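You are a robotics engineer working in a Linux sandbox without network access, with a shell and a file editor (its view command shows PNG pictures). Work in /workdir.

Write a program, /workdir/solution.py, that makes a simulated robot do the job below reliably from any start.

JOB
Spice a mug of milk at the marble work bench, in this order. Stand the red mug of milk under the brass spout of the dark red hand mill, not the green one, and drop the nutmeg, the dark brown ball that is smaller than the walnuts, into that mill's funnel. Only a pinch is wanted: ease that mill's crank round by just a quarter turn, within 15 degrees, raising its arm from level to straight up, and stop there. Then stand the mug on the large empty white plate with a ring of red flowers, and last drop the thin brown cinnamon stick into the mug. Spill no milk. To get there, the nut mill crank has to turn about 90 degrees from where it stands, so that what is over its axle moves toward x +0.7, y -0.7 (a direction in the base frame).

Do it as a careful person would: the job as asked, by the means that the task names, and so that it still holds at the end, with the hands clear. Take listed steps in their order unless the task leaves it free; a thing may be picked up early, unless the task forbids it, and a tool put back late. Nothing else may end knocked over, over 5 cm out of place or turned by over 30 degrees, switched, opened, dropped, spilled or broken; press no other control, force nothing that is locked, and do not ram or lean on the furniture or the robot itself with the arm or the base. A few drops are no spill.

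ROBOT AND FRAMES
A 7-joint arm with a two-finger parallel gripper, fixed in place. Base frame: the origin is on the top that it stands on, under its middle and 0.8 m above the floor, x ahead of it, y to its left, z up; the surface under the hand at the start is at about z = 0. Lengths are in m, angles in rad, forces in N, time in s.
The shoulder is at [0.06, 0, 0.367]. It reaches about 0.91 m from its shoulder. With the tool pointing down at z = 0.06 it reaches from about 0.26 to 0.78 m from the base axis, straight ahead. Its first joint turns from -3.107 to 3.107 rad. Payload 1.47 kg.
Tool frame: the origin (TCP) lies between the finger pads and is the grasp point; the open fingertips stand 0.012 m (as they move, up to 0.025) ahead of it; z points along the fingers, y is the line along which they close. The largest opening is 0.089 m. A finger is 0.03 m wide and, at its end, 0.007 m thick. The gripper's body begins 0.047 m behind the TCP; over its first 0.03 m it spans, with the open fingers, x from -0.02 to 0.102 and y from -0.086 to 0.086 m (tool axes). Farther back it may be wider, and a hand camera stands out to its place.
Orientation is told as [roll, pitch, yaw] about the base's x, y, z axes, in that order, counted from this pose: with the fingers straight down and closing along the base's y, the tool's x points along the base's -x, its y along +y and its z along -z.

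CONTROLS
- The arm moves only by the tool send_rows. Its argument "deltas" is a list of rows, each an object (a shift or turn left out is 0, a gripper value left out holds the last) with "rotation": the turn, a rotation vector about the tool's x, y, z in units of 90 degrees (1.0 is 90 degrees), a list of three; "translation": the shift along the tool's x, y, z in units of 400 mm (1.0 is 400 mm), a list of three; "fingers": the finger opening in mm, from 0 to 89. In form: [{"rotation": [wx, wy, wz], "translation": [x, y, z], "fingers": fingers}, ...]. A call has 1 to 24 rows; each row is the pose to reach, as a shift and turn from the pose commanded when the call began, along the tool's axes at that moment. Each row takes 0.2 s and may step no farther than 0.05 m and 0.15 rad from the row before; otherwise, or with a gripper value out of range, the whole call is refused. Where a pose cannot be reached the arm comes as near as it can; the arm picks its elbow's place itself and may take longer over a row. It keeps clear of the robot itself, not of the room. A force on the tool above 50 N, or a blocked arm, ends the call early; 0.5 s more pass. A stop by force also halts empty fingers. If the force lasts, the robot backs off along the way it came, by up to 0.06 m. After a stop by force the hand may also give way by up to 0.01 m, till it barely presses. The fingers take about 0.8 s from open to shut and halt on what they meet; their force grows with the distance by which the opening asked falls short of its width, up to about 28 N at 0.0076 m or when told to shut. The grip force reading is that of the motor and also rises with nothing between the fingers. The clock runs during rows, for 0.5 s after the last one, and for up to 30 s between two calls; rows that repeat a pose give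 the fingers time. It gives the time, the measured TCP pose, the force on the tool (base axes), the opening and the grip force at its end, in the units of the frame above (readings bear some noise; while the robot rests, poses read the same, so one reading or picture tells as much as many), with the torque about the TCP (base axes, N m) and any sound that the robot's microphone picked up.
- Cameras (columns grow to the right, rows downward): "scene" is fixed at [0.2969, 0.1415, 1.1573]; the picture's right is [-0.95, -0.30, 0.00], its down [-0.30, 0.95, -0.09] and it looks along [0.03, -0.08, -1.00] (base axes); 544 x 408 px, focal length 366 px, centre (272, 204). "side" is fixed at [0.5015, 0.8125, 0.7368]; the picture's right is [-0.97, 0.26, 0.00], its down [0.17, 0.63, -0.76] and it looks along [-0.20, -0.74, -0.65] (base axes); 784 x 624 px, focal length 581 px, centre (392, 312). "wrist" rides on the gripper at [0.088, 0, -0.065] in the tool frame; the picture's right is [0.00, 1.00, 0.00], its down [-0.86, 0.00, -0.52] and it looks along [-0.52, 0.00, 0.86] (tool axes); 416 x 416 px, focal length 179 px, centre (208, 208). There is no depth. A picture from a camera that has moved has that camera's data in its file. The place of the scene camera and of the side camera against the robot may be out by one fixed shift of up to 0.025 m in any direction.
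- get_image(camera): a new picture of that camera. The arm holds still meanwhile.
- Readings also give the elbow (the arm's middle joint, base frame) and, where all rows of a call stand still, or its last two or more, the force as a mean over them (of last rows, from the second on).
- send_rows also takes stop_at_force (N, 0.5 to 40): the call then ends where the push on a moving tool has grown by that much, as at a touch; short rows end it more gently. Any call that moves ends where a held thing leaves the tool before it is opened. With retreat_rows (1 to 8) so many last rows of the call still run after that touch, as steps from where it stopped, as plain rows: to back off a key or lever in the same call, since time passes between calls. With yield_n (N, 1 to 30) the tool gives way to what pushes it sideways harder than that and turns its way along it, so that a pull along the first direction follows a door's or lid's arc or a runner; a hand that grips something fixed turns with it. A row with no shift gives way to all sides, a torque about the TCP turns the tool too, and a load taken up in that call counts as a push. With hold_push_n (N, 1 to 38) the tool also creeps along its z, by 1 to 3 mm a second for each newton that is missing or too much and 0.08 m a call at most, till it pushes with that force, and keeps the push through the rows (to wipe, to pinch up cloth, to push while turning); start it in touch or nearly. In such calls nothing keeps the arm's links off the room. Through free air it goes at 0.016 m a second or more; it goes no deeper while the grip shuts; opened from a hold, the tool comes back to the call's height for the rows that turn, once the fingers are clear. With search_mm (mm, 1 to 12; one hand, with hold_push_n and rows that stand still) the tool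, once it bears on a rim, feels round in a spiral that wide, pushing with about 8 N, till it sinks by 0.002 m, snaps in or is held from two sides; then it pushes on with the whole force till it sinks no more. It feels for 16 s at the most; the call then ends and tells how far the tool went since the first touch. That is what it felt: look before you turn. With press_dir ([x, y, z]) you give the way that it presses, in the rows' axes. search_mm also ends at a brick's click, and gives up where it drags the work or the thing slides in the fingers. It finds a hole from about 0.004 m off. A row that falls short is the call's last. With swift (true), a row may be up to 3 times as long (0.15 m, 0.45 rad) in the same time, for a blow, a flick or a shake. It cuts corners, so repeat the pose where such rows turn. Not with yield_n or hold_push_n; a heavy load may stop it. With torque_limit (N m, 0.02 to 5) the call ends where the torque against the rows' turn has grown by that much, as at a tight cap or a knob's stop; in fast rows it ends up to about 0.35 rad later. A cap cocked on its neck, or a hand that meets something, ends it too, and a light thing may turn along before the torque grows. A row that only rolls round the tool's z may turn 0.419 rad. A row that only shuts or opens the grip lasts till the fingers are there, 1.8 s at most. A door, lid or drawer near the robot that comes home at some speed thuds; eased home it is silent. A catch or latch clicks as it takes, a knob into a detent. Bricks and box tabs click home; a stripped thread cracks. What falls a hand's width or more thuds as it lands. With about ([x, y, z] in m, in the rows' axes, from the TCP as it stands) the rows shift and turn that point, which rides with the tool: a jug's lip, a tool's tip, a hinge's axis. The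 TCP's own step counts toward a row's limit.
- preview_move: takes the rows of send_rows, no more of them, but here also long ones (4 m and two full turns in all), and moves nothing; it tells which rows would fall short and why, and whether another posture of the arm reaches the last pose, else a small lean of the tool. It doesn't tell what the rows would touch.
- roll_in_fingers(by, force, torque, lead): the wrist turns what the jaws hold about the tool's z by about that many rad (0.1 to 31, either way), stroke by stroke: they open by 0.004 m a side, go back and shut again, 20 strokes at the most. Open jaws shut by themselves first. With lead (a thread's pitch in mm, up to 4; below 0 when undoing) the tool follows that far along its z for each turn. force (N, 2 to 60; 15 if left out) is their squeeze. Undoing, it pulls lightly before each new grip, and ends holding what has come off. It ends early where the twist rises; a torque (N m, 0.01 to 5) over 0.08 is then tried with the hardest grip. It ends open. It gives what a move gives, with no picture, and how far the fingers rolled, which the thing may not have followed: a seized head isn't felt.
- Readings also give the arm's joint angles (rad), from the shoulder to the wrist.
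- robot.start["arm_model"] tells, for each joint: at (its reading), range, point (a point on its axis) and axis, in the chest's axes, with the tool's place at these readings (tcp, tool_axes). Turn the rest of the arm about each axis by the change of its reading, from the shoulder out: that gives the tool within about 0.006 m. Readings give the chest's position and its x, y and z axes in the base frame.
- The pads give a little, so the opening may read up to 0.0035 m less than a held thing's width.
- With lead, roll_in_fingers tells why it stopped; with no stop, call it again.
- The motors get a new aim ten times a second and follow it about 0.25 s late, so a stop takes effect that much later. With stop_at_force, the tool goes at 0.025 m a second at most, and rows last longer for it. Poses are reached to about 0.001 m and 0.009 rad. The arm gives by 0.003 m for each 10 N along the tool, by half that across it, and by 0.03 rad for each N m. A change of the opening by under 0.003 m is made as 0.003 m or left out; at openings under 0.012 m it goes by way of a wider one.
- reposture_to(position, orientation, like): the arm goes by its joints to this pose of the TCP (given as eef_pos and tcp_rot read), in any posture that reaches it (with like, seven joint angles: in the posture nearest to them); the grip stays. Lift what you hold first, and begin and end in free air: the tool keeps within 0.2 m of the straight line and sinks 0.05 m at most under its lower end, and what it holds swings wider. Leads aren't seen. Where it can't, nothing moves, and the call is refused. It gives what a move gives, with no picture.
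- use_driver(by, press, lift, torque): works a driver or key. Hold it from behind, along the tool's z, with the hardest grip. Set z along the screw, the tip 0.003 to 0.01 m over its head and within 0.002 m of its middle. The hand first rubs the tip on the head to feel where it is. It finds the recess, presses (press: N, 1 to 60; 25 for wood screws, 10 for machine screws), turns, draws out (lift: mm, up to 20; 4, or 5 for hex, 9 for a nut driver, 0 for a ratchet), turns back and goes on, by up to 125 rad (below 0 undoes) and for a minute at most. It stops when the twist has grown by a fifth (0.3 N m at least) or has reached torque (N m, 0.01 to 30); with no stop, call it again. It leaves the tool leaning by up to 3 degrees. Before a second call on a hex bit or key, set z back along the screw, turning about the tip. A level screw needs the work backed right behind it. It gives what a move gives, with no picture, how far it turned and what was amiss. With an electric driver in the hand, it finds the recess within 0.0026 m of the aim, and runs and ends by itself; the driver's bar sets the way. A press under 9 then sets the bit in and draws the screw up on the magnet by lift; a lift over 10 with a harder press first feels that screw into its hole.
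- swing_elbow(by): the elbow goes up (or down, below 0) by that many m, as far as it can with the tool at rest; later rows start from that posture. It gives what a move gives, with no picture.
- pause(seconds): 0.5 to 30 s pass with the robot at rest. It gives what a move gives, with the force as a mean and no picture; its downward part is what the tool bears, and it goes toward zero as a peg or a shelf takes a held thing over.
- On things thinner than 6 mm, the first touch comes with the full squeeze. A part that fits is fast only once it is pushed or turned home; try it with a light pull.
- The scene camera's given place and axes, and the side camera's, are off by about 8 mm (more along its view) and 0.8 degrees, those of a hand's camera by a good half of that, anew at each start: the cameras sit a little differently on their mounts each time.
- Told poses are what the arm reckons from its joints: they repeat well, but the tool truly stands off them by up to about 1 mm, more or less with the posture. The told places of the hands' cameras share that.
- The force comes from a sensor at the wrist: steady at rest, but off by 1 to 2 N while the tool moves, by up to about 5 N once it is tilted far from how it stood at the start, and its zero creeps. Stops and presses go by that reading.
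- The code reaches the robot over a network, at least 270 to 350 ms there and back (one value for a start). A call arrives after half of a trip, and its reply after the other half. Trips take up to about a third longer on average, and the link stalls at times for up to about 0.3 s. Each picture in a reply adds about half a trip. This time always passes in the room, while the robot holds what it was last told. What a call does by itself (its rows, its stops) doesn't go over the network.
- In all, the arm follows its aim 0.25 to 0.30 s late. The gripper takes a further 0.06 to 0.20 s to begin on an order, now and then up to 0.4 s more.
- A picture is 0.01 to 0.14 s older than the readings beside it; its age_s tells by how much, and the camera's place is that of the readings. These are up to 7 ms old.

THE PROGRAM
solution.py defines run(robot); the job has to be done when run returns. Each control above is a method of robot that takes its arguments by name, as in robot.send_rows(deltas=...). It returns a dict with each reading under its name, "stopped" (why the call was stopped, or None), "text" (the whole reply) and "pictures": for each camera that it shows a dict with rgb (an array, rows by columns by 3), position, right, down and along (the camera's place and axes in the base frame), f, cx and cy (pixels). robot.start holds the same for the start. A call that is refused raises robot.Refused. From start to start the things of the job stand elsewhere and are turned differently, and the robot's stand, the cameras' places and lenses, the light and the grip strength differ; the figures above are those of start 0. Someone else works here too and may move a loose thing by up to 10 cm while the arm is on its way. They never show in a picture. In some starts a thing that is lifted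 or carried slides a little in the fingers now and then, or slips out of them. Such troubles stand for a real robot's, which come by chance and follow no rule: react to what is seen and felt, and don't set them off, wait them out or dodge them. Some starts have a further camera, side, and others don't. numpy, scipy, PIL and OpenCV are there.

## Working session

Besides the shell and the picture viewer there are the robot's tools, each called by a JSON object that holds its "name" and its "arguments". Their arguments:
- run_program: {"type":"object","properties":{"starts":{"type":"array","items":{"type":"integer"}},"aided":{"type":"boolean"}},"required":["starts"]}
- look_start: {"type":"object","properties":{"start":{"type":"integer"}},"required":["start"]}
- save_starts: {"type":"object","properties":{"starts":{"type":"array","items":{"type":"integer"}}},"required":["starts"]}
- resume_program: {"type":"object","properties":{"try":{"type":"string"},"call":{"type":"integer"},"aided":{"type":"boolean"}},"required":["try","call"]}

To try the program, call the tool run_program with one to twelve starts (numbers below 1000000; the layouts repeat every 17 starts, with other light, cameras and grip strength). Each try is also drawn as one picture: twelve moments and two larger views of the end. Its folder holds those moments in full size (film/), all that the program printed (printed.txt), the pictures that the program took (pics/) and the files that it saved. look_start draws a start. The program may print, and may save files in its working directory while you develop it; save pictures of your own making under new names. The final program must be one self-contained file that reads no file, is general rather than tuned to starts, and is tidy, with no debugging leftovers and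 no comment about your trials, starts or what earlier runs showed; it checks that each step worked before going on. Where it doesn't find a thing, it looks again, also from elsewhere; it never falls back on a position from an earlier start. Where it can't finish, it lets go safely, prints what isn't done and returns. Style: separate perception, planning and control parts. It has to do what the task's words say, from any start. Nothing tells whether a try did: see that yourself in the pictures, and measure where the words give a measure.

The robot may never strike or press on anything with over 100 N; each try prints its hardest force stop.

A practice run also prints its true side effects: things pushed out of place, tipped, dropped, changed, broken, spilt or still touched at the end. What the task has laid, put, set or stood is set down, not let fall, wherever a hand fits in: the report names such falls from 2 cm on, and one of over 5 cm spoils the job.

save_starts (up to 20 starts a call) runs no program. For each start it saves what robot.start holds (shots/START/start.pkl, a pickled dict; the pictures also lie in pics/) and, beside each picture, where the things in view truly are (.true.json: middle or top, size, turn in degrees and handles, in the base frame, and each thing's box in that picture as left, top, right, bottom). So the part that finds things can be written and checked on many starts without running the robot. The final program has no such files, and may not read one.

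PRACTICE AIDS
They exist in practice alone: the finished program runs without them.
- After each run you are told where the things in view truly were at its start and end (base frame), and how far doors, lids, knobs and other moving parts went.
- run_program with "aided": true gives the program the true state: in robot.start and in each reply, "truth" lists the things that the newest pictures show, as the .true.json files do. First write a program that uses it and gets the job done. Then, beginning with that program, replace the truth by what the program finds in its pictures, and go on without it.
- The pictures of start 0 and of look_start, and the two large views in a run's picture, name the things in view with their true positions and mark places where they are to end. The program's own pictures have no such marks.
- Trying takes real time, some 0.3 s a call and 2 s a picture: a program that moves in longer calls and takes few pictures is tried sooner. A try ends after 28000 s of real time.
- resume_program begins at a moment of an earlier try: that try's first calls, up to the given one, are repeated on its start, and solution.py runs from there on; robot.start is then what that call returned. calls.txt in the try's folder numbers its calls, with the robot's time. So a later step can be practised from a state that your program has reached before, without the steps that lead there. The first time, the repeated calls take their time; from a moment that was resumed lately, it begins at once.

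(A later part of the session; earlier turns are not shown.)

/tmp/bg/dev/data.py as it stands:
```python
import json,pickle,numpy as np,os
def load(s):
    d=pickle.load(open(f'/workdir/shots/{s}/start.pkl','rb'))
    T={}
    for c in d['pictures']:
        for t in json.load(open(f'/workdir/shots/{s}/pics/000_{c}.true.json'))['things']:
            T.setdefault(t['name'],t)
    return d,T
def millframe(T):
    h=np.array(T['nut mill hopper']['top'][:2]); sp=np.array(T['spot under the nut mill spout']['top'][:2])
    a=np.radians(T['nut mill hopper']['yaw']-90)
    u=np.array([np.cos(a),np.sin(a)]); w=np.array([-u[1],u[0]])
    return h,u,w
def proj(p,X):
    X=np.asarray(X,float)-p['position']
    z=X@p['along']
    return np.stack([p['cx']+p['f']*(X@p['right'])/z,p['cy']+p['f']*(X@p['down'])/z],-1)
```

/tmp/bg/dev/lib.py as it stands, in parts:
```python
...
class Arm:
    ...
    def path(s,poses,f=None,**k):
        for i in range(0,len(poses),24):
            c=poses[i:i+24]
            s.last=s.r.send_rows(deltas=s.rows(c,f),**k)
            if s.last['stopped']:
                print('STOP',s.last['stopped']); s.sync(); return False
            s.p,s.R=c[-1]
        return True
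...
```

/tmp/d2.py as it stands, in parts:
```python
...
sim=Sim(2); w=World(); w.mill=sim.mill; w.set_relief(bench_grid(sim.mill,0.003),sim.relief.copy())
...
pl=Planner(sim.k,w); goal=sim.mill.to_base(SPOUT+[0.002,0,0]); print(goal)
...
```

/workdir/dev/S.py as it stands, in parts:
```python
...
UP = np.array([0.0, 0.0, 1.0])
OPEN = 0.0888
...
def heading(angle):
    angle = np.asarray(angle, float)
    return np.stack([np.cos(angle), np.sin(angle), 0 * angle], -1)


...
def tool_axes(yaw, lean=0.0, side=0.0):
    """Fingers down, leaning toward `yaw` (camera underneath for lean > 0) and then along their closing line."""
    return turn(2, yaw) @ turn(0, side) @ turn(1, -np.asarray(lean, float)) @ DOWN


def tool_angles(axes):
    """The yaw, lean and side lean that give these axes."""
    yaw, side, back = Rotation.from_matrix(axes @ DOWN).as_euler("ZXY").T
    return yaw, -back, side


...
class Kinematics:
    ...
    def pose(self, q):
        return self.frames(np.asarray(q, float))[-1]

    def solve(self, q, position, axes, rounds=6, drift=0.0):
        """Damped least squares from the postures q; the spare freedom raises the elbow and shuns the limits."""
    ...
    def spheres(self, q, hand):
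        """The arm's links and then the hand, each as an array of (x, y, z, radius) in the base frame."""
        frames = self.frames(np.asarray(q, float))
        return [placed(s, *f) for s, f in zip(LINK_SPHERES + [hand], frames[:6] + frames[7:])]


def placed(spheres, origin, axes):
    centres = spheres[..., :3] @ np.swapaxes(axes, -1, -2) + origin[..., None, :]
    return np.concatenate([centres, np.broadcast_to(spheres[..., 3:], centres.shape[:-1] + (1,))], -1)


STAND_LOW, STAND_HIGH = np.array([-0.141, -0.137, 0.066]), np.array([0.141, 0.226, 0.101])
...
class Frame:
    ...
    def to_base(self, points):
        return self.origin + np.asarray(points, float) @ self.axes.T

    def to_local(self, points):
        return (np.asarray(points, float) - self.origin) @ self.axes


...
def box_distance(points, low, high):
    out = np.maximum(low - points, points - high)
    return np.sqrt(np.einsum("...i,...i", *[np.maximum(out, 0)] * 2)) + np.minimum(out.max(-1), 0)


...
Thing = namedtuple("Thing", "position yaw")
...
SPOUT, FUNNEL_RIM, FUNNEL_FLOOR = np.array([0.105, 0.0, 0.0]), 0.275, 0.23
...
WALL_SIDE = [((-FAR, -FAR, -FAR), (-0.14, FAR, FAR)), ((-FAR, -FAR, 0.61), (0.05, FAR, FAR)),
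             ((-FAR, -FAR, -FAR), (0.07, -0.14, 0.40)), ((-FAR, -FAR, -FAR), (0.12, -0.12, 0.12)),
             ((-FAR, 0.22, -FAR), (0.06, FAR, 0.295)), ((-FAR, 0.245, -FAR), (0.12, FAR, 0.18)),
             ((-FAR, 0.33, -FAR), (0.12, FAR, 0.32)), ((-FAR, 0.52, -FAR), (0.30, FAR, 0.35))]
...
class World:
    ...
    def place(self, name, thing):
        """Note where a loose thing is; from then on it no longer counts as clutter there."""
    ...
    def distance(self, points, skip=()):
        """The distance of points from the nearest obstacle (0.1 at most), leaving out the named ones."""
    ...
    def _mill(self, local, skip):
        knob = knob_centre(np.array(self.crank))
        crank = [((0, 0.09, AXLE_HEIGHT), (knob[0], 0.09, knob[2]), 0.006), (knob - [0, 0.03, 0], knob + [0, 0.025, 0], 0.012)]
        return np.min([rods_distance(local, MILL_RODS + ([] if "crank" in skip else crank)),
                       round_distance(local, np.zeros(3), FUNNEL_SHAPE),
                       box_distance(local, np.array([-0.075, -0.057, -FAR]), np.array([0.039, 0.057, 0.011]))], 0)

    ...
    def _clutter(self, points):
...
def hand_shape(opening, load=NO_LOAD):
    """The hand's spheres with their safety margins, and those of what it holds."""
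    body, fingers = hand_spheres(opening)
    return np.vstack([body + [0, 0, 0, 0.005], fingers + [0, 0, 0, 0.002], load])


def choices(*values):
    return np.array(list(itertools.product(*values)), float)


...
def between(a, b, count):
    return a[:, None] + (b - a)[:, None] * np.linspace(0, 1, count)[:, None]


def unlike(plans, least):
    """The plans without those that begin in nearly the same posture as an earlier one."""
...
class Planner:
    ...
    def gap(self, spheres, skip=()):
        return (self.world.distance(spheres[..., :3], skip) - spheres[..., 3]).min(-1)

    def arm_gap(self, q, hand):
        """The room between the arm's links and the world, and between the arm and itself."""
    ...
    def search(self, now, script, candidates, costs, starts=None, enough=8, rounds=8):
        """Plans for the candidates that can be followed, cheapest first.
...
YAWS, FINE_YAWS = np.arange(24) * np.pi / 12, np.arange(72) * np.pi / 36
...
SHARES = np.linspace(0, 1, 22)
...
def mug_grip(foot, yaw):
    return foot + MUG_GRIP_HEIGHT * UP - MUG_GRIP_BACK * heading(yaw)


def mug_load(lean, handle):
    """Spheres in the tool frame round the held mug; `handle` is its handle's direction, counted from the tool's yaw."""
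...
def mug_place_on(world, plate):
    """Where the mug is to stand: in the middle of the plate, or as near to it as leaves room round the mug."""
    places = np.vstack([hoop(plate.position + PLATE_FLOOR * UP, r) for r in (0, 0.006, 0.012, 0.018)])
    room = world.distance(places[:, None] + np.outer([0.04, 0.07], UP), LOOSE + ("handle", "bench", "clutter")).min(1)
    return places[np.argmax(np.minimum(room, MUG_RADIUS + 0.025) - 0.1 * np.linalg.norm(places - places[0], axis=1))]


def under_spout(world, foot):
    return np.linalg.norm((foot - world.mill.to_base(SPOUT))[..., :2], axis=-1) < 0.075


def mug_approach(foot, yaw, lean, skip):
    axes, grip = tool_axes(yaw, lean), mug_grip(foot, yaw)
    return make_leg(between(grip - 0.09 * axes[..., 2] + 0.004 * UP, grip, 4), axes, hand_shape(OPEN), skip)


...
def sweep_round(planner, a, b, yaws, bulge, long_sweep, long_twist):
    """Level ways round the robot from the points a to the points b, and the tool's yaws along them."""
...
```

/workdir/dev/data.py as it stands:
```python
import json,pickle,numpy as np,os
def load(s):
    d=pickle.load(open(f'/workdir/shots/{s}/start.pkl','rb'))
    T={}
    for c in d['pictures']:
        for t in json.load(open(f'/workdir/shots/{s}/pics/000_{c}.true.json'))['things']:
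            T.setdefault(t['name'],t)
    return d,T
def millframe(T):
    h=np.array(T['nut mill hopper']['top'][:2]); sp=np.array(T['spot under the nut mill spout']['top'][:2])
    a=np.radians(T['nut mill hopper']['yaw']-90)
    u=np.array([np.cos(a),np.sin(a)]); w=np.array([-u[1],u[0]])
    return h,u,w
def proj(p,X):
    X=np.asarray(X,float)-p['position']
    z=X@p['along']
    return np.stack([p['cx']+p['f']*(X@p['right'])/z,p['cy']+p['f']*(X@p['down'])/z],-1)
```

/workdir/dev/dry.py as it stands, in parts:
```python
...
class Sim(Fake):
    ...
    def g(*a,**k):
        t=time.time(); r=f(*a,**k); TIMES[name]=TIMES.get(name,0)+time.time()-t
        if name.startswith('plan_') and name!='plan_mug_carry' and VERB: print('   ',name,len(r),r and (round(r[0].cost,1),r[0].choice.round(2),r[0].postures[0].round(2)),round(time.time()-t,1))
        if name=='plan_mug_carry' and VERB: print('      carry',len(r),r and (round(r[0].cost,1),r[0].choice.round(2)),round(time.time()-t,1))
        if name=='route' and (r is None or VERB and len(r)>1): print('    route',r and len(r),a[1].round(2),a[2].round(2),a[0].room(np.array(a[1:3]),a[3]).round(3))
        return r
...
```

```bash
cd /workdir; export OMP_NUM_THREADS=1 OPENBLAS_NUM_THREADS=1; cat > /tmp/e2.py <<'E'
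exec(open('/tmp/d2.py').read().split('for lean in')[0])
import S
rs=np.random.default_rng(0)
def parts(spheres):
    # which obstacle is nearest
    P=spheres[:,:3]; d=w.distance(P,('bench',)+skip)-spheres[:,3]; i=np.argmin(d); p=P[i:i+1]; l=w.mill.to_local(p)
    c={'stand':box_distance(p,STAND_LOW,STAND_HIGH)[0],'clutter':w._clutter(p)[0],'mill':w._mill(l,())[0],'wall':min(box_distance(l,np.array(a),np.array(b))[0] for a,b in WALL_SIDE)}
    return f'{1000*d[i]:.0f}:{min(c,key=c.get)}#{i}'
for off in (0.002,0.012):
 foot=sim.mill.to_base(SPOUT+[off,0,0])
 for lean in (0.5,0.58,0.66,0.78):
  print('off',off,'lean',lean)
  for yd in (-110,-90,-75,-60,-45,-30,-15,0,15,25,35,50,70):
    y=np.radians(yd); R=tool_axes(y,lean); g=mug_grip(foot,y); hand=hand_shape(OPEN)
    q=rs.uniform([-2.5,-1.2,-2.5,1.5,-3,-1.5,-3],[2.5,1.5,2.5,3,3,3,3],(400,7)); q,ok=pl.kinematics.solve(q,g,R,25); q=q[ok&((q>pl.low)&(q<pl.high+0.05)).all(1)]
    a=pl.arm_gap(q,hand); s=''
    for fl in (0,1):
        m=(q[:,5]<0)==fl
        if m.any(): k=np.argmax(np.where(m,a,-9)); s+=f'  {1000*a[k]:.0f} {q[k].round(1)}'
    print('  ',yd,parts(placed(hand,g,R)),parts(placed(hand,g-0.05*R[:,2],R)),s)
E
python3 /tmp/e2.py
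```

```text
mug Thing(position=array([-0.219,  0.02 ,  0.   ]), yaw=np.float64(0.5934119456780721))
plate Thing(position=array([-0.193,  0.293,  0.   ]), yaw=np.float64(-1.1868238913561442))
nutmeg Thing(position=array([-0.18 , -0.229,  0.009]), yaw=np.float64(2.2863813201125716))
cinnamon stick Thing(position=array([-0.177, -0.412,  0.005]), yaw=np.float64(2.5656340004316642))
mill [ 0.42 -0.1   0.  ] -3.141592653589793
[ 0.313 -0.1    0.   ]
off 0.002 lean 0.5
   -110 -28:wall#17 -31:wall#17   -39 [ 1.9  1.8 -1.2  2.7  1.6  1.4 -2. ]  -57 [-0.8  1.1  1.   2.5  1.6 -1.3 -2.9]
   -90 -36:wall#17 -27:wall#17   -16 [-0.6  0.3  0.5  2.8 -1.6  0.6 -0.2]  -16 [-0.6  0.9  0.8  2.6  1.5 -1.1 -2.9]
   -75 -12:mill#12 -3:wall#17   16 [-1.6 -1.   2.3  2.8  1.9  0.3 -2.9]  16 [ 1.2  0.8 -0.7  2.7  2.2 -0.   2.9]
   -60 -11:mill#12 25:mill#9   38 [ 1.3 -1.  -1.9  3.  -2.3  1.3 -0.8]  26 [ 1.2  1.1 -1.2  3.  -0.8 -0.7 -1. ]
   -45 -10:mill#12 22:wall#25   38 [ 1.3 -0.6 -2.   3.  -2.4  0.8 -0.8]  4 [-1.8 -1.9  2.   3.  -0.7 -1.4 -0.8]
   -30 -9:mill#12 18:stand#17   38 [ 2.  -0.3 -2.5  2.9 -2.8  0.5 -0.4]  -16 [ 1.1  1.6 -1.   3.  -0.5 -1.5 -1.5]
   -15 -9:mill#12 5:stand#17   38 [ 0.8 -1.1 -2.2  3.  -2.6  0.7 -1.9]  -12 [ 1.4 -1.5 -2.1  3.   0.5 -1.4  1.6]
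   0 -8:mill#12 1:stand#17   38 [ 0.8 -1.  -2.2  2.9 -2.6  0.5 -2.2]  33 [ 0.2  1.  -0.8  3.  -0.7 -1.4 -2.9]
   15 -9:mill#12 5:stand#17   38 [-0.2  0.2 -0.2  2.9  2.2  0.5  0.2]  38 [-0.4  0.7 -0.5  3.  -0.9 -1.   2.9]
   25 -9:mill#12 17:clutter#17   38 [-1.7  0.6  0.9  2.6  2.7  0.  -1. ]  38 [ 2.7 -0.7  2.6  2.9 -1.1 -0.9  2.8]
   35 -9:mill#12 4:clutter#17   38 [ 1.7 -0.4 -2.3  2.8  1.8  0.2  0.1]  38 [-0.4  0.7 -0.6  2.8 -1.3 -0.9  2.9]
   50 -10:mill#12 -2:clutter#17   34 [ 0.2  0.4 -0.8  2.8  1.6  0.7  0.2]  34 [ 1.3 -0.9 -2.   2.5  2.2 -0.4 -0.8]
   70 -12:mill#12 -15:mill#2   6 [ 0.7  0.9 -1.2  2.7  1.6  1.3  0.1]  6 [-1.6  0.9  0.9  2.3  2.8 -0.5 -1.7]
off 0.002 lean 0.58
   -110 -29:wall#17 -39:wall#17   -56 [ 1.9  1.9 -1.1  2.7  1.6  1.4 -2. ]  -61 [-0.8  1.2  1.   2.4  1.6 -1.4 -2.8]
   -90 -37:wall#17 -39:wall#17   -19 [-0.6  0.3  0.5  2.8 -1.6  0.7 -0.2]  -19 [-0.7  1.2  0.9  2.6  1.4 -1.5 -2.9]
   -75 -9:wall#17 -2:wall#17   17 [-1.2  0.5  1.   2.9 -1.9  0.9 -0.3]  17 [ 1.2  0.8 -0.7  2.6  2.3 -0.1  2.8]
   -60 -5:mill#12 19:wall#25   38 [-1.7 -1.   2.3  2.7  2.5  0.2  2.5]  15 [ 1.4  1.3 -1.2  3.  -0.8 -0.8 -0.8]
   -45 -3:mill#12 15:wall#25   38 [ 1.6 -0.4 -2.1  3.  -2.5  0.8 -0.5]  -23 [-0.4  0.9  0.4  3.   0.6 -1.3 -2.9]
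   -30 -2:mill#12 10:stand#17   23 [ 1.  -1.  -2.1  3.  -2.8  0.9 -1.3]  13 [ 1.2  1.8 -0.9  3.  -0.4 -1.5 -1.3]
   -15 -2:mill#12 -5:stand#17   22 [ 0.4 -1.4 -2.4  3.  -2.8  0.9 -2.4]  -18 [-2.8 -1.2  2.5  3.  -0.3 -1.5 -2.5]
   0 -2:mill#12 -10:stand#17   38 [-0.2  0.2 -0.3  2.9  2.6  0.6  0.1]  15 [-0.3  0.9 -0.4  3.  -0.6 -1.3  3. ]
   15 -2:mill#12 -5:stand#17   38 [-0.4  0.2 -0.2  2.9  2.2  0.6  0.1]  38 [-0.6  0.7 -0.4  3.  -0.9 -1.1  2.7]
   25 -2:mill#12 9:clutter#17   38 [ 0.3  0.3 -0.8  2.9  2.   0.8  0.2]  38 [-1.1  0.6 -0.   2.9 -1.1 -0.7  2.5]
   35 -3:mill#12 -7:clutter#17   38 [ 0.2  0.3 -0.8  2.8  1.8  0.8  0.2]  38 [-1.7  0.7  0.4  2.9 -1.2 -0.3  2.4]
   50 -7:clutter#17 -11:clutter#17   37 [ 0.2  0.4 -0.9  2.8  1.6  0.9  0.2]  37 [ 1.1 -1.2 -1.9  2.5  1.9 -0.5 -0.7]
   70 -6:mill#12 -16:mill#2   5 [ 0.6  1.  -1.2  2.6  1.6  1.5  0. ]  5 [ 1.4 -1.1 -2.1  2.3  2.4 -0.6 -1.4]
off 0.002 lean 0.66
   -110 -30:wall#17 -51:wall#17   -72 [ 2.   2.  -1.1  2.6  1.5  1.5 -1.9]  -72 [-0.7  1.2  0.9  2.4  1.6 -1.5 -2.8]
   -90 -38:wall#17 -42:wall#17   -19 [-0.7  0.4  0.6  2.8 -1.6  0.9 -0.1]  -19 [-0.6  1.2  0.9  2.6  1.4 -1.5 -2.9]
   -75 -9:wall#17 -1:wall#17   18 [-1.7 -1.   2.5  2.7  1.9  0.  -2.9]  18 [ 1.3  0.9 -0.6  2.6  2.3 -0.1  2.9]
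   -60 2:mill#12 12:wall#25   38 [-1.5 -1.1  2.4  2.7  2.5  0.2  2.6]  9 [ 1.5  1.3 -1.1  3.  -0.7 -0.7 -0.7]
   -45 3:mill#12 8:wall#25   33 [ 1.5 -0.6 -2.1  3.  -2.6  1.1 -0.6]  10 [ 1.7  1.9 -1.   3.  -0.6 -1.3 -0.6]
   -30 4:mill#12 5:stand#17   6 [ 1.8  1.2 -0.8  3.   2.9  0.7  2.1]
   -15 5:mill#12 -11:stand#17   4 [ 0.2 -1.5 -2.6  3.  -2.9  0.8 -2.6]
   0 5:mill#12 -16:stand#17   29 [ 0.4 -1.3 -2.4  2.9 -2.7  0.5 -2.6]  18 [-0.3  1.  -0.4  3.  -0.6 -1.5  3. ]
   15 5:mill#12 -10:stand#17   38 [-2.9  1.5  0.7  2.9 -2.2  0.7  2.9]  38 [-0.5  0.9 -0.5  2.9 -0.9 -1.3  2.8]
   25 5:mill#12 5:clutter#17   38 [-0.8  0.3  0.1  2.8  2.   0.6  0. ]  38 [-1.1  0.7 -0.1  2.9 -1.2 -0.8  2.5]
   35 2:clutter#17 -17:clutter#17   38 [ 1.9 -0.3 -2.6  2.8  1.7  0.5  0.1]  38 [ 1.1 -0.9 -2.   2.7  1.9 -0.2 -0.4]
   50 -9:clutter#17 -20:clutter#17   38 [-2.3  1.   0.9  2.8 -1.1  0.3  1.9]  38 [ 1.1 -1.3 -1.9  2.5  2.  -0.6 -0.8]
   70 -1:mill#0 -13:mill#2   5 [ 0.6  1.1 -1.2  2.6  1.6  1.6 -0. ]  5 [ 1.2 -1.5 -1.9  2.3  2.1 -0.9 -1.2]
off 0.002 lean 0.78
   -110 -29:wall#17 -62:wall#17   -83 [-1.2  1.1  1.2  2.6 -1.6  1.8  0.1]  -83 [-0.2  1.   0.5  2.3  1.9 -1.2 -2.9]
   -90 -37:wall#17 -42:wall#17   -19 [ 1.7 -1.6 -1.9  2.8 -2.1  2.3 -0.3]  -27 [ 0.9  0.9 -0.4  2.4  2.4 -0.5  2.9]
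   -75 -12:clutter#17 0:wall#17   21 [ 1.4 -1.7 -2.1  3.  -2.7  2.3 -0.8]  21 [ 1.3  1.  -0.5  2.7  2.  -0.2 -2.9]
   -60 -6:clutter#17 0:wall#25   30 [ 1.6 -1.1 -2.1  3.  -2.4  1.7 -0.6]  4 [ 1.7  1.4 -1.1  3.  -0.7 -0.6 -0.5]
   -45 14:mill#12 -2:wall#25   22 [ 2.  -0.4 -2.3  3.  -2.5  1.1 -0.2]  -27 [ 0.1  1.1  0.1  3.   0.7 -1.5 -2.5]
   -30 15:mill#12 2:stand#17   -13 [ 2.9  1.6 -0.   3.   2.9  0.7 -2.8]
   -15 15:mill#12 -15:stand#17   -16 [ 0.7 -1.1 -2.4  3.   3.   0.6 -1.5]
   0 15:mill#12 -20:stand#17   17 [-2.9  1.4  0.6  2.9 -2.7  0.4 -2.9]  4 [-0.8  1.1 -0.1  3.  -0.6 -1.5  2.5]
   15 15:mill#12 -14:stand#17   38 [ 0.7 -1.2 -2.4  2.7 -2.8  0.1 -2.5]  26 [-0.8  1.  -0.3  2.9 -1.  -1.3  2.6]
   25 15:mill#12 1:clutter#17   38 [ 1.2 -0.6 -2.2  2.8  1.9  0.3 -0.3]  38 [-2.2  1.   1.   2.6  2.5 -0.1 -1.2]
   35 2:clutter#17 -24:clutter#17   38 [-0.   0.5 -0.8  2.8  1.8  1.1  0.1]  38 [ 0.9 -0.9 -2.3  3.  -0.1 -0.1  1.2]
   50 -7:clutter#17 -30:clutter#17   38 [-0.4  0.4 -0.4  2.7  1.4  0.9  0.1]  38 [ 0.9 -1.6 -1.9  2.4  1.9 -0.8 -0.9]
   70 -2:clutter#17 -5:mill#2   7 [-2.7 -1.1  2.   2.5  1.5  1.7 -0.1]  2 [ 1.1 -1.8 -1.8  2.2  1.9 -1.2 -1.2]
off 0.012 lean 0.5
   -110 -28:wall#17 -31:wall#17   -39 [ 1.9  1.7 -1.1  2.7  1.6  1.3 -2. ]  -46 [ 2.3 -1.2 -2.1  2.5  1.5 -1.4 -2.8]
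   -90 -32:wall#17 -27:wall#17   -7 [-0.3  0.2  0.2  2.8 -1.6  0.5 -0.2]  -6 [ 2.4 -1.  -2.2  2.7  1.4 -1.3 -2.9]
   -75 -6:mill#12 7:wall#17   26 [ 1.3 -1.2 -1.9  2.9 -2.1  1.5 -0.6]  26 [ 1.2  0.8 -1.2  3.  -0.7 -0.4 -0.9]
   -60 -4:mill#12 27:wall#25   38 [ 1.3 -0.9 -1.9  3.  -2.2  1.1 -0.7]  -1 [ 1.5  1.9 -1.2  2.9 -1.  -1.4 -0.4]
   -45 -2:mill#12 22:wall#25   38 [ 1.5 -0.4 -2.1  2.9 -2.5  0.7 -0.6]  -2 [-1.7 -1.9  2.   3.  -0.7 -1.4 -0.8]
   -30 -1:mill#12 9:stand#17   32 [-0.9  0.2  0.4  2.9 -2.9  0.5 -0.2]  -9 [ 1.1  1.7 -1.   3.  -0.5 -1.5 -1.4]
   -15 -0:mill#12 -2:stand#17   32 [-0.4  0.2 -0.   2.9  3.   0.4  0. ]  -39 [ 0.6  1.3 -0.9  3.  -0.5 -1.5 -2.3]
   0 0:mill#12 -5:stand#17   38 [ 0.6 -1.1 -2.2  2.9 -2.5  0.6 -2.5]  3 [ 0.2  1.1 -0.8  3.  -0.7 -1.5 -2.9]
   15 -0:mill#12 -2:stand#17   38 [ 0.   0.2 -0.5  2.9  2.2  0.5  0.2]  37 [-0.6  0.6 -0.4  3.  -0.9 -0.9  2.7]
   25 -1:mill#12 14:stand#17   38 [ 1.6 -0.4 -2.3  2.8  2.2  0.2 -0.1]  38 [-1.8  0.7  0.9  2.6  2.9 -0.  -1.2]
   35 -1:mill#12 4:clutter#17   38 [ 0.5  0.4 -1.1  2.9  1.8  0.8  0.3]  38 [ 1.4 -0.7 -2.4  2.6 -2.9 -0.1 -2. ]
   50 -13:clutter#17 -3:clutter#17   38 [ 1.  -0.7 -2.3  2.8 -1.1  0.1  2. ]  38 [-0.3  0.8 -0.7  2.6 -1.6 -1.   2.9]
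   70 -6:mill#12 -6:mill#2   14 [ 0.7  0.9 -1.2  2.7  1.6  1.3  0.1]  14 [ 1.5 -0.9 -2.3  2.3  2.7 -0.5 -1.7]
off 0.012 lean 0.58
   -110 -29:wall#17 -39:wall#17   -56 [-1.3 -1.6  2.   2.7  1.4  1.1 -2. ]  -56 [-0.8  1.2  1.   2.5  1.6 -1.5 -2.8]
   -90 -32:wall#17 -32:wall#17   -9 [-0.5  0.3  0.4  2.8 -1.6  0.7 -0.2]  -9 [-1.9 -0.7  2.1  2.9 -0.2 -0.  -1. ]
   -75 -1:mill#12 8:wall#17   27 [ 1.6 -0.8 -1.9  2.9 -2.   1.3 -0.4]  27 [ 1.3  0.8 -0.7  2.7  2.3 -0.   2.8]
   -60 2:mill#12 19:wall#25   38 [ 1.4 -0.8 -1.9  3.  -2.3  1.2 -0.6]  9 [ 1.5  1.5 -1.2  3.  -0.9 -0.9 -0.6]
   -45 4:mill#12 15:wall#25   35 [ 1.4 -0.6 -2.   3.  -2.5  0.9 -0.7]
   -30 6:mill#12 -0:stand#17   13 [ 1.1 -0.7 -2.1  3.  -2.8  0.8 -1. ]
   -15 7:mill#12 -14:stand#17   13 [ 0.3 -1.4 -2.4  3.  -2.8  0.8 -2.4]
   0 5:stand#17 -17:stand#17   34 [ 0.4 -1.3 -2.4  2.9 -2.6  0.6 -2.7]
   15 7:mill#12 -13:stand#17   38 [ 0.8 -1.  -2.3  2.8 -2.5  0.2 -2.6]  38 [-0.2  1.  -0.7  2.9 -0.9 -1.4  3. ]
   25 6:mill#12 8:stand#17   38 [-0.2  0.2 -0.5  2.9  2.   0.7  0.2]  38 [ 2.7 -0.8  2.6  2.9 -1.2 -1.1  2.8]
   35 -1:clutter#17 -7:clutter#17   38 [-0.7  0.2  0.   2.8  1.8  0.6  0.1]  38 [ 1.2 -0.7 -2.   2.7  2.  -0.1 -0.4]
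   50 -13:clutter#17 -11:clutter#17   38 [ 1.1 -0.6 -2.1  2.9  0.1  0.1  1.1]  38 [-1.9  1.   1.1  2.5  2.4 -0.4 -1.2]
   70 0:mill#12 -6:mill#2   14 [ 0.6  0.9 -1.2  2.7  1.5  1.4  0. ]  14 [ 1.4 -1.1 -2.1  2.3  2.4 -0.6 -1.4]
off 0.012 lean 0.66
   -110 -30:wall#17 -51:wall#17   -65 [ 1.9 -0.9 -2.   2.6 -1.5  1.5  0. ]  -65 [ 2.7 -1.  -2.4  2.4  1.8 -1.2 -2.8]
   -90 -32:wall#17 -32:wall#17   -9 [-0.6  0.3  0.6  2.8 -1.6  0.8 -0.1]  -11 [ 2.5 -1.1 -2.3  2.6  1.4 -1.5 -2.8]
   -75 1:wall#17 9:wall#17   28 [ 1.4 -1.4 -2.   3.  -2.3  1.9 -0.6]  28 [-1.8 -0.9  2.5  2.6  2.3 -0.1  2.9]
   -60 9:mill#12 12:wall#25   38 [-1.6 -1.   2.3  2.7  2.8  0.1  2.3]  2 [-1.4 -1.8  2.   3.  -0.9 -1.1 -0.3]
   -45 11:mill#12 8:wall#25   23 [ 1.8 -0.4 -2.2  3.  -2.5  0.9 -0.3]  -29 [-0.3  1.   0.3  3.   0.6 -1.5 -2.8]
   -30 13:mill#12 -5:stand#17   -4 [-1.5  0.4  0.9  3.  -2.9  0.8 -0.4]
   -15 9:stand#17 -21:stand#17   -4 [ 0.  -1.5 -2.7  3.  -2.9  0.8 -2.8]
   0 5:stand#17 -26:stand#17   23 [ 0.3 -1.4 -2.5  2.9 -2.6  0.6 -2.9]  8 [-0.4  1.  -0.4  3.  -0.6 -1.5  2.9]
   15 9:stand#17 -20:stand#17   38 [ 2.1 -0.2 -2.8  2.9  2.2  0.6 -0.1]  38 [-0.5  0.9 -0.5  2.9 -1.  -1.3  2.7]
   25 14:mill#12 6:stand#17   38 [-0.3  0.3 -0.4  2.9  2.   0.8  0.1]  38 [ 1.1 -0.8 -2.1  2.7  2.5 -0.  -1. ]
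   35 -1:clutter#17 -17:clutter#17   38 [ 2.7 -0.3  2.8  2.8  1.7  0.7  0.1]  38 [-2.   0.9  0.9  2.5  2.8 -0.2 -1.5]
   50 -17:clutter#17 -20:clutter#17   38 [-0.9  0.3  0.1  2.8  1.4  0.6  0.1]  38 [ 2.5 -0.8  2.6  2.6 -1.7 -1.   2.8]
   70 2:clutter#17 -7:clutter#17   14 [ 0.6  1.1 -1.2  2.6  1.6  1.6 -0. ]  14 [-2.   1.4  1.2  2.3  2.1 -0.9 -1.2]
off 0.012 lean 0.78
   -110 -29:wall#17 -62:wall#17   -73 [-1.2  1.1  1.2  2.6 -1.6  1.7  0.1]  -73 [-0.2  1.   0.5  2.3  1.9 -1.1 -2.9]
   -90 -32:wall#17 -32:wall#17   -9 [-1.8 -0.8  2.1  2.9 -0.5  0.2 -0.6]  -13 [ 0.9  0.9 -0.4  2.4  2.4 -0.5  3. ]
   -75 -11:clutter#17 1:wall#6   28 [ 1.4 -1.7 -2.1  3.  -2.6  2.2 -0.7]  24 [ 1.4  1.  -0.5  2.7  1.7 -0.2 -2.6]
   -60 1:clutter#17 0:wall#25   25 [-1.5 -1.1  2.4  2.7  3.   0.   2.2]  5 [ 1.8  1.5 -1.1  3.  -0.8 -0.7 -0.4]
   -45 19:wall#25 -2:wall#25   13 [-0.5  0.3  0.4  3.  -2.5  1.   0. ]  -29 [ 0.1  1.1  0.1  3.   0.7 -1.5 -2.5]
   -30 16:wall#25 -8:stand#17   -23 [ 3.   1.6  0.1  3.   2.9  0.7 -2.6]
   -15 15:stand#17 -25:stand#17   -23 [ 2.8  1.6  0.1  3.  -2.9  0.6  2.9]
   0 11:stand#17 -30:stand#17   12 [-0.2  0.3 -0.4  3.   2.5  1.   0. ]  -3 [-0.9  1.1 -0.1  3.  -0.7 -1.5  2.4]
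   15 15:stand#17 -22:stand#17   38 [-2.3  1.   0.9  2.7  2.8  0.1 -1.5]  24 [-0.6  1.1 -0.4  2.9 -1.  -1.5  2.7]
   25 15:clutter#17 3:clutter#17   38 [-0.9  0.3 -0.   2.9  1.9  0.8 -0. ]  38 [ 0.9 -1.  -2.2  2.6  2.7 -0.1 -1.5]
   35 -1:clutter#17 -23:clutter#17   38 [ 0.2  0.6 -0.9  2.8  1.8  1.2  0.1]  38 [ 0.9 -1.2 -2.   2.6  1.9 -0.4 -0.7]
   50 -13:clutter#17 -30:clutter#17   38 [-0.8  0.4 -0.1  2.7  1.3  0.8  0.1]  38 [ 0.9 -1.5 -1.9  2.5  2.  -0.7 -1. ]
   70 2:clutter#17 -12:clutter#17   17 [ 0.4  1.1 -1.2  2.5  1.5  1.7 -0.1]  3 [ 1.1 -1.7 -1.8  2.3  2.  -1.1 -1.2]
```

```bash
cd /workdir; export OMP_NUM_THREADS=1 OPENBLAS_NUM_THREADS=1; cat > /tmp/e3.py <<'E'
exec(open('/tmp/d2.py').read().split('for lean in')[0])
from collections import Counter
rs=np.random.default_rng(0); K=pl.kinematics
def trial(name,mug,foot,lean,yawset,N=3000):
    cand=choices(FINE_YAWS,[lean]); clear=np.abs(np.cos(cand[:,0]-mug.yaw)); cand=cand[clear>0.6]
    G=unlike(pl.search(now,lambda c:[mug_approach(mug.position,c[:,0],lean,['mug'])],cand,0*cand[:,0],enough=200),0.3)
    Q=np.array([g.postures[-1] for g in G]); hands=np.array([hand_shape(0.076,mug_load(lean,mug.yaw-g.choice[0])) for g in G])
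    i=rs.integers(len(G),size=N); pos,ax=K.pose(Q[i]); y0=tool_angles(ax)[0]
    y1=np.radians(rs.choice(yawset,N)); lift=rs.uniform(0.036,0.25,N); bulge=rs.uniform(0,0.2,N); ls=rs.integers(2,size=N); lt=rs.integers(2,size=N)
    def slide(place,yaw):
        return under_spout(w,place)[...,None]*rs.uniform(0.055,0.08,(N,1))*heading(w.mill.yaw+np.pi+rs.uniform(-1.2,1.2,N))
    over=mug_grip(foot,y1)+0.014*UP; entry=over-slide(foot,y1)
    raised=pos+0.014*UP; out=raised-slide(mug.position,y0)
    across,turning=sweep_round(pl,out,entry,(y0,y1),bulge,ls,lt); across[...,2]=0.056+lift[:,None]
    warp=rs.uniform(-1.5,1.5,(N,1))*np.sin(np.pi*SHARES); turning=turning+warp
    back=mug_approach(foot,y1,lean,skip); bp=back.positions[:,::-1]
    P=np.concatenate([between(raised,out,3),between(out,across[:,0],5),across,between(across[:,-1],entry,5),between(entry,over,4)],1)
    Y=np.concatenate([y0[:,None]+np.zeros(8),turning,y1[:,None]+np.zeros(9)],1); R=tool_axes(Y,lean)
    seg=np.array(['out']*3+['up']*5+[f'x{k//6}' for k in range(22)]+['down']*5+['in']*4)
    room=np.concatenate([pl.gap(placed(hands[i[a:a+200]][:,None],P[a:a+200],R[a:a+200]),('bench','plate')+skip) for a in range(0,N,200)])
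    why=np.array(['ok']*N,object); bad=(room<0).any(1); why[bad]=['hand '+s for s in seg[np.argmax(room[bad]<0,1)]]
    live=np.flatnonzero(~bad); q=Q[i[live]]; path=[]; mr=room.min(1)
    for k in range(P.shape[1]):
        if not len(live): break
        q2,ok=K.solve(q,P[live,k],R[live,k],3); g=pl.arm_gap(q2,hands[i[live]])
        lim=(q2<K.low+0.06)|(q2>pl.high+0.04); jump=np.abs(q2-q).max(1)>0.45
        f=lim.any(1)|~ok|jump|(g<0)
        for a in np.flatnonzero(f): why[live[a]]=(f'q{np.argmax(lim[a])+1}' if lim[a].any() else 'jump' if jump[a] or not ok[a] else 'arm')+' '+seg[k]
        mr[live]=np.minimum(mr[live],g); live,q=live[~f],q2[~f]
    print(name,lean,len(G),Counter(why).most_common(14))
    for a in np.argsort(-mr[live])[:8]:
        j=live[a]; print('   room %.3f y0 %.0f y1 %.0f lift %.2f bulge %.2f'%(mr[j],np.degrees(y0[j]),np.degrees(y1[j]),lift[j],bulge[j]),ls[j],lt[j],warp[j,11].round(1),Q[i[j]].round(1),q[a].round(1),(entry-over)[j].round(2))
g10=sim.mill.to_base(SPOUT+[0.010,0,0])
if __name__=='__main__':
  for lean in (0.62,):
    trial('in',sim.things['mug'],g10,lean,[-70,-65,-60,-55,-50,-45,20,25],6000)
    pg=mug_place_on(w,sim.things['plate'])
    for hy in (-1.0,0.4):
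        w.place('mug',Thing(g10,hy)); trial('out',w.things['mug'],pg,lean,np.arange(-150,50,5),4000)
E
time python3 /tmp/e3.py
```

```text
mug Thing(position=array([-0.219,  0.02 ,  0.   ]), yaw=np.float64(0.5934119456780721))
plate Thing(position=array([-0.193,  0.293,  0.   ]), yaw=np.float64(-1.1868238913561442))
nutmeg Thing(position=array([-0.18 , -0.229,  0.009]), yaw=np.float64(2.2863813201125716))
cinnamon stick Thing(position=array([-0.177, -0.412,  0.005]), yaw=np.float64(2.5656340004316642))
mill [ 0.42 -0.1   0.  ] -3.141592653589793
[ 0.313 -0.1    0.   ]
in 0.62 12 [('hand x2', 1912), ('hand x0', 1755), ('hand down', 1101), ('hand x1', 538), ('hand x3', 308), ('q4 x2', 63), ('q4 x3', 54), ('arm x2', 38), ('jump up', 27), ('arm up', 24), ('arm x0', 21), ('hand in', 21), ('arm x3', 18), ('q4 x1', 17)]
   room 0.002 y0 70 y1 -70 lift 0.11 bulge 0.15 0 1 -1.1 [-1.6  0.8 -1.   2.6  0.5  0.6 -1.2] [ 1.4  0.8 -0.8  2.7  2.6 -0.   2.5] [-0.07  0.02  0.  ]
out 0.62 2 [('hand out', 2280), ('hand x0', 1016), ('arm up', 260), ('hand up', 238), ('q4 up', 94), ('arm out', 93), ('jump up', 17), ('q4 x0', 2)]
out 0.62 8 [('hand out', 3540), ('hand up', 372), ('hand x0', 77), ('q5 out', 4), ('jump up', 3), ('q7 out', 1), ('q7 up', 1), ('jump out', 1), ('arm out', 1)]
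real	0m40.999s
user	0m39.001s
sys	0m1.891s
```

```bash
cd /workdir; python3 - <<'E'
import sys; sys.path.insert(0,'dev')
from data import *
d,T=load(2)
for k in T:
    if 'mug' in k or 'spot' in k or 'tin' in k or 'milk' in k: print(k,T[k])
E
sed -n 1,54p src/24_find.py; cat src/26_eyes.py
```

```text
enamel mug {'name': 'enamel mug', 'centre': [-0.207, 0.028, 0.038], 'size': [0.11, 0.08, 0.075], 'yaw': 34.0, 'tilt': 0, 'foot_top_z': [0.0, 0.075], 'box': [207, 185, 239, 218]}
spot under the nut mill spout {'name': 'spot under the nut mill spout', 'top': [0.315, -0.1, 0.0], 'size': [0.1, 0.1], 'yaw': -90.0}
# ---------------------------------------------------------------- perception: the things of the job

Thing = namedtuple("Thing", "position yaw")

MUG_RADIUS, MUG_HEIGHT, HANDLE_REACH = 0.040, 0.075, 0.071
PLATE_RADIUS, PLATE_FLOOR, PLATE_HEIGHT = 0.095, 0.006, 0.022
SPOUT, FUNNEL_RIM, FUNNEL_FLOOR = np.array([0.105, 0.0, 0.0]), 0.275, 0.23
AXLE_HEIGHT, CRANK_RADIUS, KNOB_SIDE = 0.19, 0.085, 0.132
Small = namedtuple("Small", "name length width hue")  # hue runs from red (0) to yellow (1)
NUTMEG, CINNAMON, SMALL_MISFIT = Small("nutmeg", 0.024, 0.018, 0.505), Small("cinnamon stick", 0.070, 0.011, 0.345), 3.8
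LOOSE = ("mug", "plate", NUTMEG, CINNAMON)


def hoop(centre, radius, axis=2, count=24):
    return np.asarray(centre, float) + radius * np.roll(heading(np.arange(count) * 2 * np.pi / count), axis + 1, -1)


def ball(centre, radius):
    return np.vstack([hoop(centre, radius, axis, 12) for axis in range(3)])


def knob_centre(angle):
    """The middle of the crank's wooden knob in the mill's frame; angle 0 is level, toward the spout."""
    return np.stack([CRANK_RADIUS * np.cos(angle), KNOB_SIDE + 0 * angle, AXLE_HEIGHT + CRANK_RADIUS * np.sin(angle)], -1)


def crank_parts(angle):
    knob = knob_centre(angle)
    arm = np.vstack([ball([0, 0.089, AXLE_HEIGHT], 0.005), ball([knob[0], 0.089, knob[2]], 0.005)])
    return [("brass", arm), ("wood", np.vstack([hoop(knob + [0, y, 0], r, 1, 12) for y, r in (
        (-0.035, 0.005), (-0.012, 0.0095), (0.01, 0.0115), (0.027, 0.009), (0.035, 0.005))]))]


def mill_parts():
    """The red mill without its crank, as convex parts: (material, corner points in the mill's frame)."""
    return [
        ("red", np.array(list(itertools.product((-0.075, 0.039), (-0.057, 0.057), (0.0, 0.011))))),
        ("red", np.vstack([hoop([0, 0, 0.02], 0.021), hoop([0, 0, 0.17], 0.018)])),
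        ("red", np.vstack([hoop([0, y, AXLE_HEIGHT], 0.034, 1) for y in (-0.046, 0.046)])),
        ("copper", np.vstack([hoop([0, 0, 0.222], 0.026), hoop([0, 0, FUNNEL_RIM], 0.05)])),
        ("brass", np.vstack([ball([0.03, 0, 0.172], 0.014), ball([0.098, 0, 0.146], 0.014)])),
        ("brass", np.vstack([ball([0.098, 0, 0.146], 0.014), hoop([0.105, 0, 0.124], 0.013)])),
        ("brass", np.vstack([hoop([0, y, AXLE_HEIGHT], 0.013, 1) for y in (0.046, 0.075)])),
    ]


def mug_body(position):
    return position + np.vstack([hoop([0, 0, 0.001], 0.034, 2, 36), hoop([0, 0, 0.071], 0.0385, 2, 36)])


def mug_solids(position):
    return [mug_body(position), position + np.vstack([hoop([0, 0, z], MUG_RADIUS, 2, 36) for z in (0.0722, 0.0738)])]


class Eyes:
    """Turns the robot's pictures into views and finds the things of the job in them."""

    def __init__(self, start, kinematics):
        self.kinematics, self.error = kinematics, np.zeros(6)
        q, pictures = np.array(start["joint angles"]), start["pictures"]
        self.first = [make_view(p, kinematics, q, start["width"], name == "wrist") for name, p in pictures.items()]
        position, axes = kinematics.pose(q)
        self.camera = (pictures["wrist"]["position"] - position) @ axes, np.array(pictures["wrist"]["along"]) @ axes

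    def view(self, picture, q, opening, load):
        view = make_view(picture, self.kinematics, q, opening, True, load)
        view.position, view.axes = view.corrected(self.error)
        return view

    def calibrate(self, views):
        error = calibrate(views)
        if error is not None:
            self.error = error
            for view in views:
                view.position, view.axes = view.corrected(error)
        return error is not None

    @staticmethod
    def find(name, views, centre, reach, floor=0.0):
        """The thing within reach of a centre, or None."""
        if name == "mug":
            return find_mug(views, around(centre, reach + 0.06, 0.003), floor)
        if name == "plate":
            return find_plate(views, around(centre, reach + 0.11, 0.003))
        found = find_small(views, around(centre, reach + 0.05, 0.001 if reach < 0.2 else 0.0015), name, floor)
        return min(found, key=lambda f: f[0] + 5 * np.linalg.norm(f[1].position - centre))[1] if found else None

    @staticmethod
    def mug_shift(view, position):
        """How far off its expected place the mug stands, as seen from close by; None if it isn't there."""
        found = fit_mug([view], position)
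        return found - position if found is not None and np.linalg.norm(found - position) < 0.009 else None
```

```bash
cd /workdir; export OMP_NUM_THREADS=1 OPENBLAS_NUM_THREADS=1; cat > /tmp/e4.py <<'E'
exec(open('/tmp/d2.py').read().split('for lean in')[0])
import S
rs=np.random.default_rng(0)
def parts(spheres):
    P=spheres[:,:3]; d=w.distance(P,('bench',)+skip)-spheres[:,3]; i=np.argmin(d); p=P[i:i+1]; l=w.mill.to_local(p)
    c={'stand':box_distance(p,STAND_LOW,STAND_HIGH)[0],'clutter':w._clutter(p)[0],'mill':w._mill(l,())[0],'wall':min(box_distance(l,np.array(a),np.array(b))[0] for a,b in WALL_SIDE)}
    return f'{1000*d[i]:.0f}:{min(c,key=c.get)}#{i}'
for crank in (0,np.pi/2):
 w.crank=crank
 for off in (0.002,0.06):
  foot=sim.mill.to_base(SPOUT+[off,0,0])
  for flip,lean in ((np.pi,0),(np.pi,0.2),(np.pi,-0.15),(0,0),(0,-0.25)):
   s=''
   for hd in (-90,-60,-30,0,30,60,90):
    h=sim.mill.yaw+np.radians(hd); R=tool_axes(h+flip,lean); g=foot+0.06*heading(h)+0.062*UP; hand=hand_shape(0.035)
    q=rs.uniform([-1.5,-1.2,-1.5,1.5,-1.5,0,-3],[1.5,1.5,1.5,3,1.5,2,3],(100,7)); q,ok=pl.kinematics.solve(q,g,R,25); q=q[ok&((q>pl.low)&(q<pl.high+0.05)).all(1)&(q[:,5]>0)]
    a=pl.arm_gap(q,hand); k=np.argmax(np.minimum(a,0.02)-0.01*q[:,3]) if len(q) else None
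    s+=f' |{hd} {parts(placed(hand,g,R))} '+(f'{1000*a[k]:.0f} q4 {q[k,3]:.2f}' if len(q) else '-')
   print(round(crank),off,round(flip),lean,s)
w.crank=0
for off in (0.04,0.06,0.08):
  foot=sim.mill.to_base(SPOUT+[off,0,0])
  for lean in (0,0.15,0.3,0.45,-0.3):
    f=lambda y:[mug_approach(foot,y,lean,skip+('plate',))]
    room=np.min([pl.gap(placed(l.hand,l.positions,l.axes),l.skip).min(1) for l in f(YAWS)],0)
    print(off,lean,(room*1000).round().astype(int))
E
python3 /tmp/e4.py | tail -n +7
```

```text
0 0.002 3 0  |-90 -14:mill#12 19 q4 2.82 |-60 -11:mill#12 25 q4 2.91 |-30 -9:mill#12 38 q4 2.95 |0 -9:mill#12 38 q4 2.94 |30 -9:mill#12 32 q4 2.87 |60 -11:mill#12 37 q4 2.79 |90 -15:mill#1 18 q4 2.70
0 0.002 3 0.2  |-90 -30:wall#17 -8 q4 2.83 |-60 10:mill#12 34 q4 2.82 |-30 2:stand#17 27 q4 2.81 |0 -10:stand#17 38 q4 2.76 |30 3:clutter#17 20 q4 2.88 |60 -7:clutter#17 35 q4 2.76 |90 -32:mill#1 7 q4 2.60
0 0.002 3 -0.15  |-90 -27:mill#12 8 q4 2.80 |-60 -26:mill#12 18 q4 2.84 |-30 -25:mill#12 24 q4 2.87 |0 -25:mill#12 28 q4 2.86 |30 -25:mill#12 23 q4 2.83 |60 -26:mill#12 18 q4 2.78 |90 -27:mill#12 7 q4 2.72
0 0.002 0 0  |-90 -8:mill#16 18 q4 2.82 |-60 -13:mill#16 25 q4 2.91 |-30 -20:mill#17 38 q4 2.95 |0 -28:mill#17 38 q4 2.94 |30 -20:mill#17 38 q4 2.87 |60 -13:mill#16 26 q4 2.78 |90 -17:mill#11 18 q4 2.69
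0 0.002 0 -0.25  |-90 -21:mill#17 -14 q4 2.82 |-60 -24:mill#17 30 q4 2.89 |-30 -28:mill#17 38 q4 2.86 |0 -30:mill#17 38 q4 2.79 |30 -28:mill#17 38 q4 2.87 |60 -24:mill#17 35 q4 2.75 |90 -35:mill#1 5 q4 2.58
0 0.06 3 0  |-90 20:wall#17 38 q4 2.99 |-60 24:stand#17 - |-30 10:stand#17 - |0 10:stand#17 38 q4 3.02 |30 20:stand#25 38 q4 3.00 |60 20:clutter#17 38 q4 2.92 |90 21:clutter#36 22 q4 2.83
0 0.06 3 0.2  |-90 16:wall#17 38 q4 2.98 |-60 6:stand#17 22 q4 2.92 |-30 -11:stand#17 - |0 -11:stand#17 27 q4 2.94 |30 13:stand#25 38 q4 3.01 |60 0:clutter#17 38 q4 2.88 |90 11:clutter#17 38 q4 2.74
0 0.06 3 -0.15  |-90 12:mill#6 38 q4 2.97 |-60 27:mill#12 38 q4 3.02 |-30 23:stand#17 - |0 23:stand#17 - |30 26:stand#25 24 q4 3.01 |60 27:mill#12 20 q4 2.92 |90 12:mill#4 38 q4 2.84
0 0.06 0 0  |-90 22:mill#4 38 q4 2.99 |-60 11:mill#17 38 q4 3.02 |-30 -7:mill#17 - |0 -16:mill#17 38 q4 3.02 |30 -7:mill#17 38 q4 3.00 |60 11:mill#17 38 q4 2.92 |90 21:clutter#40 38 q4 2.83
0 0.06 0 -0.25  |-90 15:wall#4 37 q4 2.99 |-60 20:mill#17 28 q4 2.90 |-30 11:stand#25 - |0 12:mill#17 -12 q4 2.97 |30 11:stand#20 38 q4 2.97 |60 20:mill#17 38 q4 2.87 |90 13:mill#3 38 q4 2.71
2 0.002 3 0  |-90 -14:mill#12 19 q4 2.82 |-60 -11:mill#12 38 q4 2.91 |-30 -9:mill#12 38 q4 2.95 |0 -9:mill#12 38 q4 2.94 |30 -9:mill#12 32 q4 2.87 |60 -11:mill#12 38 q4 2.78 |90 -14:mill#12 18 q4 2.69
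2 0.002 3 0.2  |-90 -30:wall#17 -8 q4 2.83 |-60 10:mill#12 32 q4 2.82 |-30 2:stand#17 21 q4 2.79 |0 -10:stand#17 38 q4 2.79 |30 3:clutter#17 28 q4 2.88 |60 -7:clutter#17 33 q4 2.76 |90 6:mill#12 38 q4 2.60
2 0.002 3 -0.15  |-90 -27:mill#12 8 q4 2.80 |-60 -26:mill#12 18 q4 2.84 |-30 -25:mill#12 25 q4 2.86 |0 -25:mill#12 28 q4 2.86 |30 -25:mill#12 25 q4 2.84 |60 -26:mill#12 18 q4 2.78 |90 -27:mill#12 8 q4 2.73
2 0.002 0 0  |-90 -8:mill#16 18 q4 2.82 |-60 -13:mill#16 25 q4 2.90 |-30 -20:mill#17 22 q4 2.96 |0 -28:mill#17 38 q4 2.94 |30 -20:mill#17 38 q4 2.87 |60 -13:mill#16 29 q4 2.78 |90 -8:mill#16 18 q4 2.69
2 0.002 0 -0.25  |-90 -21:mill#17 -14 q4 2.82 |-60 -24:mill#17 22 q4 2.90 |-30 -28:mill#17 32 q4 2.85 |0 -30:mill#17 38 q4 2.83 |30 -28:mill#17 28 q4 2.88 |60 -24:mill#17 35 q4 2.75 |90 -21:mill#17 38 q4 2.58
2 0.06 3 0  |-90 20:wall#17 38 q4 2.99 |-60 24:stand#17 - |-30 10:stand#17 - |0 10:stand#17 38 q4 3.02 |30 20:stand#25 38 q4 3.00 |60 20:clutter#17 38 q4 2.92 |90 21:clutter#36 38 q4 2.83
2 0.06 3 0.2  |-90 16:wall#17 38 q4 2.98 |-60 6:stand#17 26 q4 2.93 |-30 -11:stand#17 2 q4 3.01 |0 -11:stand#17 25 q4 2.97 |30 13:stand#25 38 q4 3.02 |60 0:clutter#17 38 q4 2.88 |90 11:clutter#17 38 q4 2.74
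2 0.06 3 -0.15  |-90 12:mill#6 38 q4 2.97 |-60 27:mill#12 38 q4 3.02 |-30 23:stand#17 - |0 23:stand#17 - |30 26:stand#25 17 q4 3.01 |60 27:mill#12 34 q4 2.92 |90 12:mill#4 38 q4 2.84
2 0.06 0 0  |-90 22:mill#4 38 q4 2.99 |-60 11:mill#17 -3 q4 3.02 |-30 -7:mill#17 38 q4 3.02 |0 -16:mill#17 38 q4 3.02 |30 -7:mill#17 38 q4 3.00 |60 11:mill#17 38 q4 2.92 |90 21:clutter#40 38 q4 2.83
2 0.06 0 -0.25  |-90 15:wall#4 37 q4 2.99 |-60 20:mill#17 28 q4 2.90 |-30 11:stand#25 -11 q4 3.02 |0 12:mill#17 18 q4 2.95 |30 11:stand#20 38 q4 2.98 |60 20:mill#17 35 q4 2.87 |90 17:clutter#20 38 q4 2.71
0.04 0 [-25 -22 -14 -13 -20 -26 -30 -31 -28 -23 -16 -19 -42 -19 -16 -23 -28 -31 -30 -26 -20 -13 -14 -22]
0.04 0.15 [-10  -9  -6  -2  -8 -16 -24 -31 -36 -35 -29 -37 -41 -37 -29 -35 -36 -31 -24 -16  -8  -2  -6  -9]
0.04 0.3 [-15 -11   6 -12 -17  -8 -14 -24 -35 -44 -41 -58 -64 -58 -41 -44 -35 -25 -14  -5   4   7   1 -11]
0.04 0.45 [-20 -17   7 -18 -27 -16  -4 -14 -25 -36 -43 -48 -48 -48 -43 -36 -31 -36  -4   6  15   9 -11 -17]
0.04 -0.3 [-32 -31 -34 -38 -38 -31 -23 -14  -6   1  -6 -24 -40 -24  -6   1  -6 -14 -23 -31 -38 -38 -34 -31]
0.06 0 [ -9  -6   0   4  -3 -10 -26 -20 -10 -13   1 -16 -37 -16   1  -6 -10 -20 -26 -10  -3   4   0  -6]
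0.06 0.15 [-11 -10   2   7   1  -1 -15 -26 -19 -25 -12 -18 -30 -18 -12 -17 -18 -26 -15  -1   8  10  -4 -10]
0.06 0.3 [-28 -28  -4 -12 -20 -18  -4 -19 -34 -26 -26 -42 -48 -42 -26 -26 -29 -19  -4   9  18   0 -19 -28]
0.06 0.45 [-40 -34  -3 -17 -30 -30  -2  -8 -25 -31 -37 -42 -51 -42 -37 -31 -29 -20   6  17  17  -9 -24 -36]
0.06 -0.3 [-41 -24 -18 -19 -21 -25 -14   1  10  13  -4 -21 -33 -21  -4  13  10   1 -14 -25 -21 -19 -18 -24]
0.08 0 [  4   4   7  21  11  -4 -21 -14   5   0   7 -13 -30 -13   8  13   5 -14 -21  -4  11  11   5   4]
0.08 0.15 [-11 -11  -3   7   0   0 -12 -24  -8 -17  -4 -12 -36 -12   7   3  -8 -24 -12   3   7  -6 -11 -11]
0.08 0.3 [-28 -28  -6  -8 -20 -20 -16 -22 -20 -37 -18 -23 -40 -23  -8  -7 -20 -22  -1   0   2 -20 -28 -28]
0.08 0.45 [-46 -34  -3 -11 -30 -30 -22 -11 -28 -19 -21 -32 -38 -32 -21 -19 -29 -11   2  -3  -2 -24 -44 -46]
0.08 -0.3 [-23 -15   0   1 -10 -26 -10   2   7  17   2 -15 -24 -15   2  16   7   2 -10 -26 -10   1   0 -15]
```

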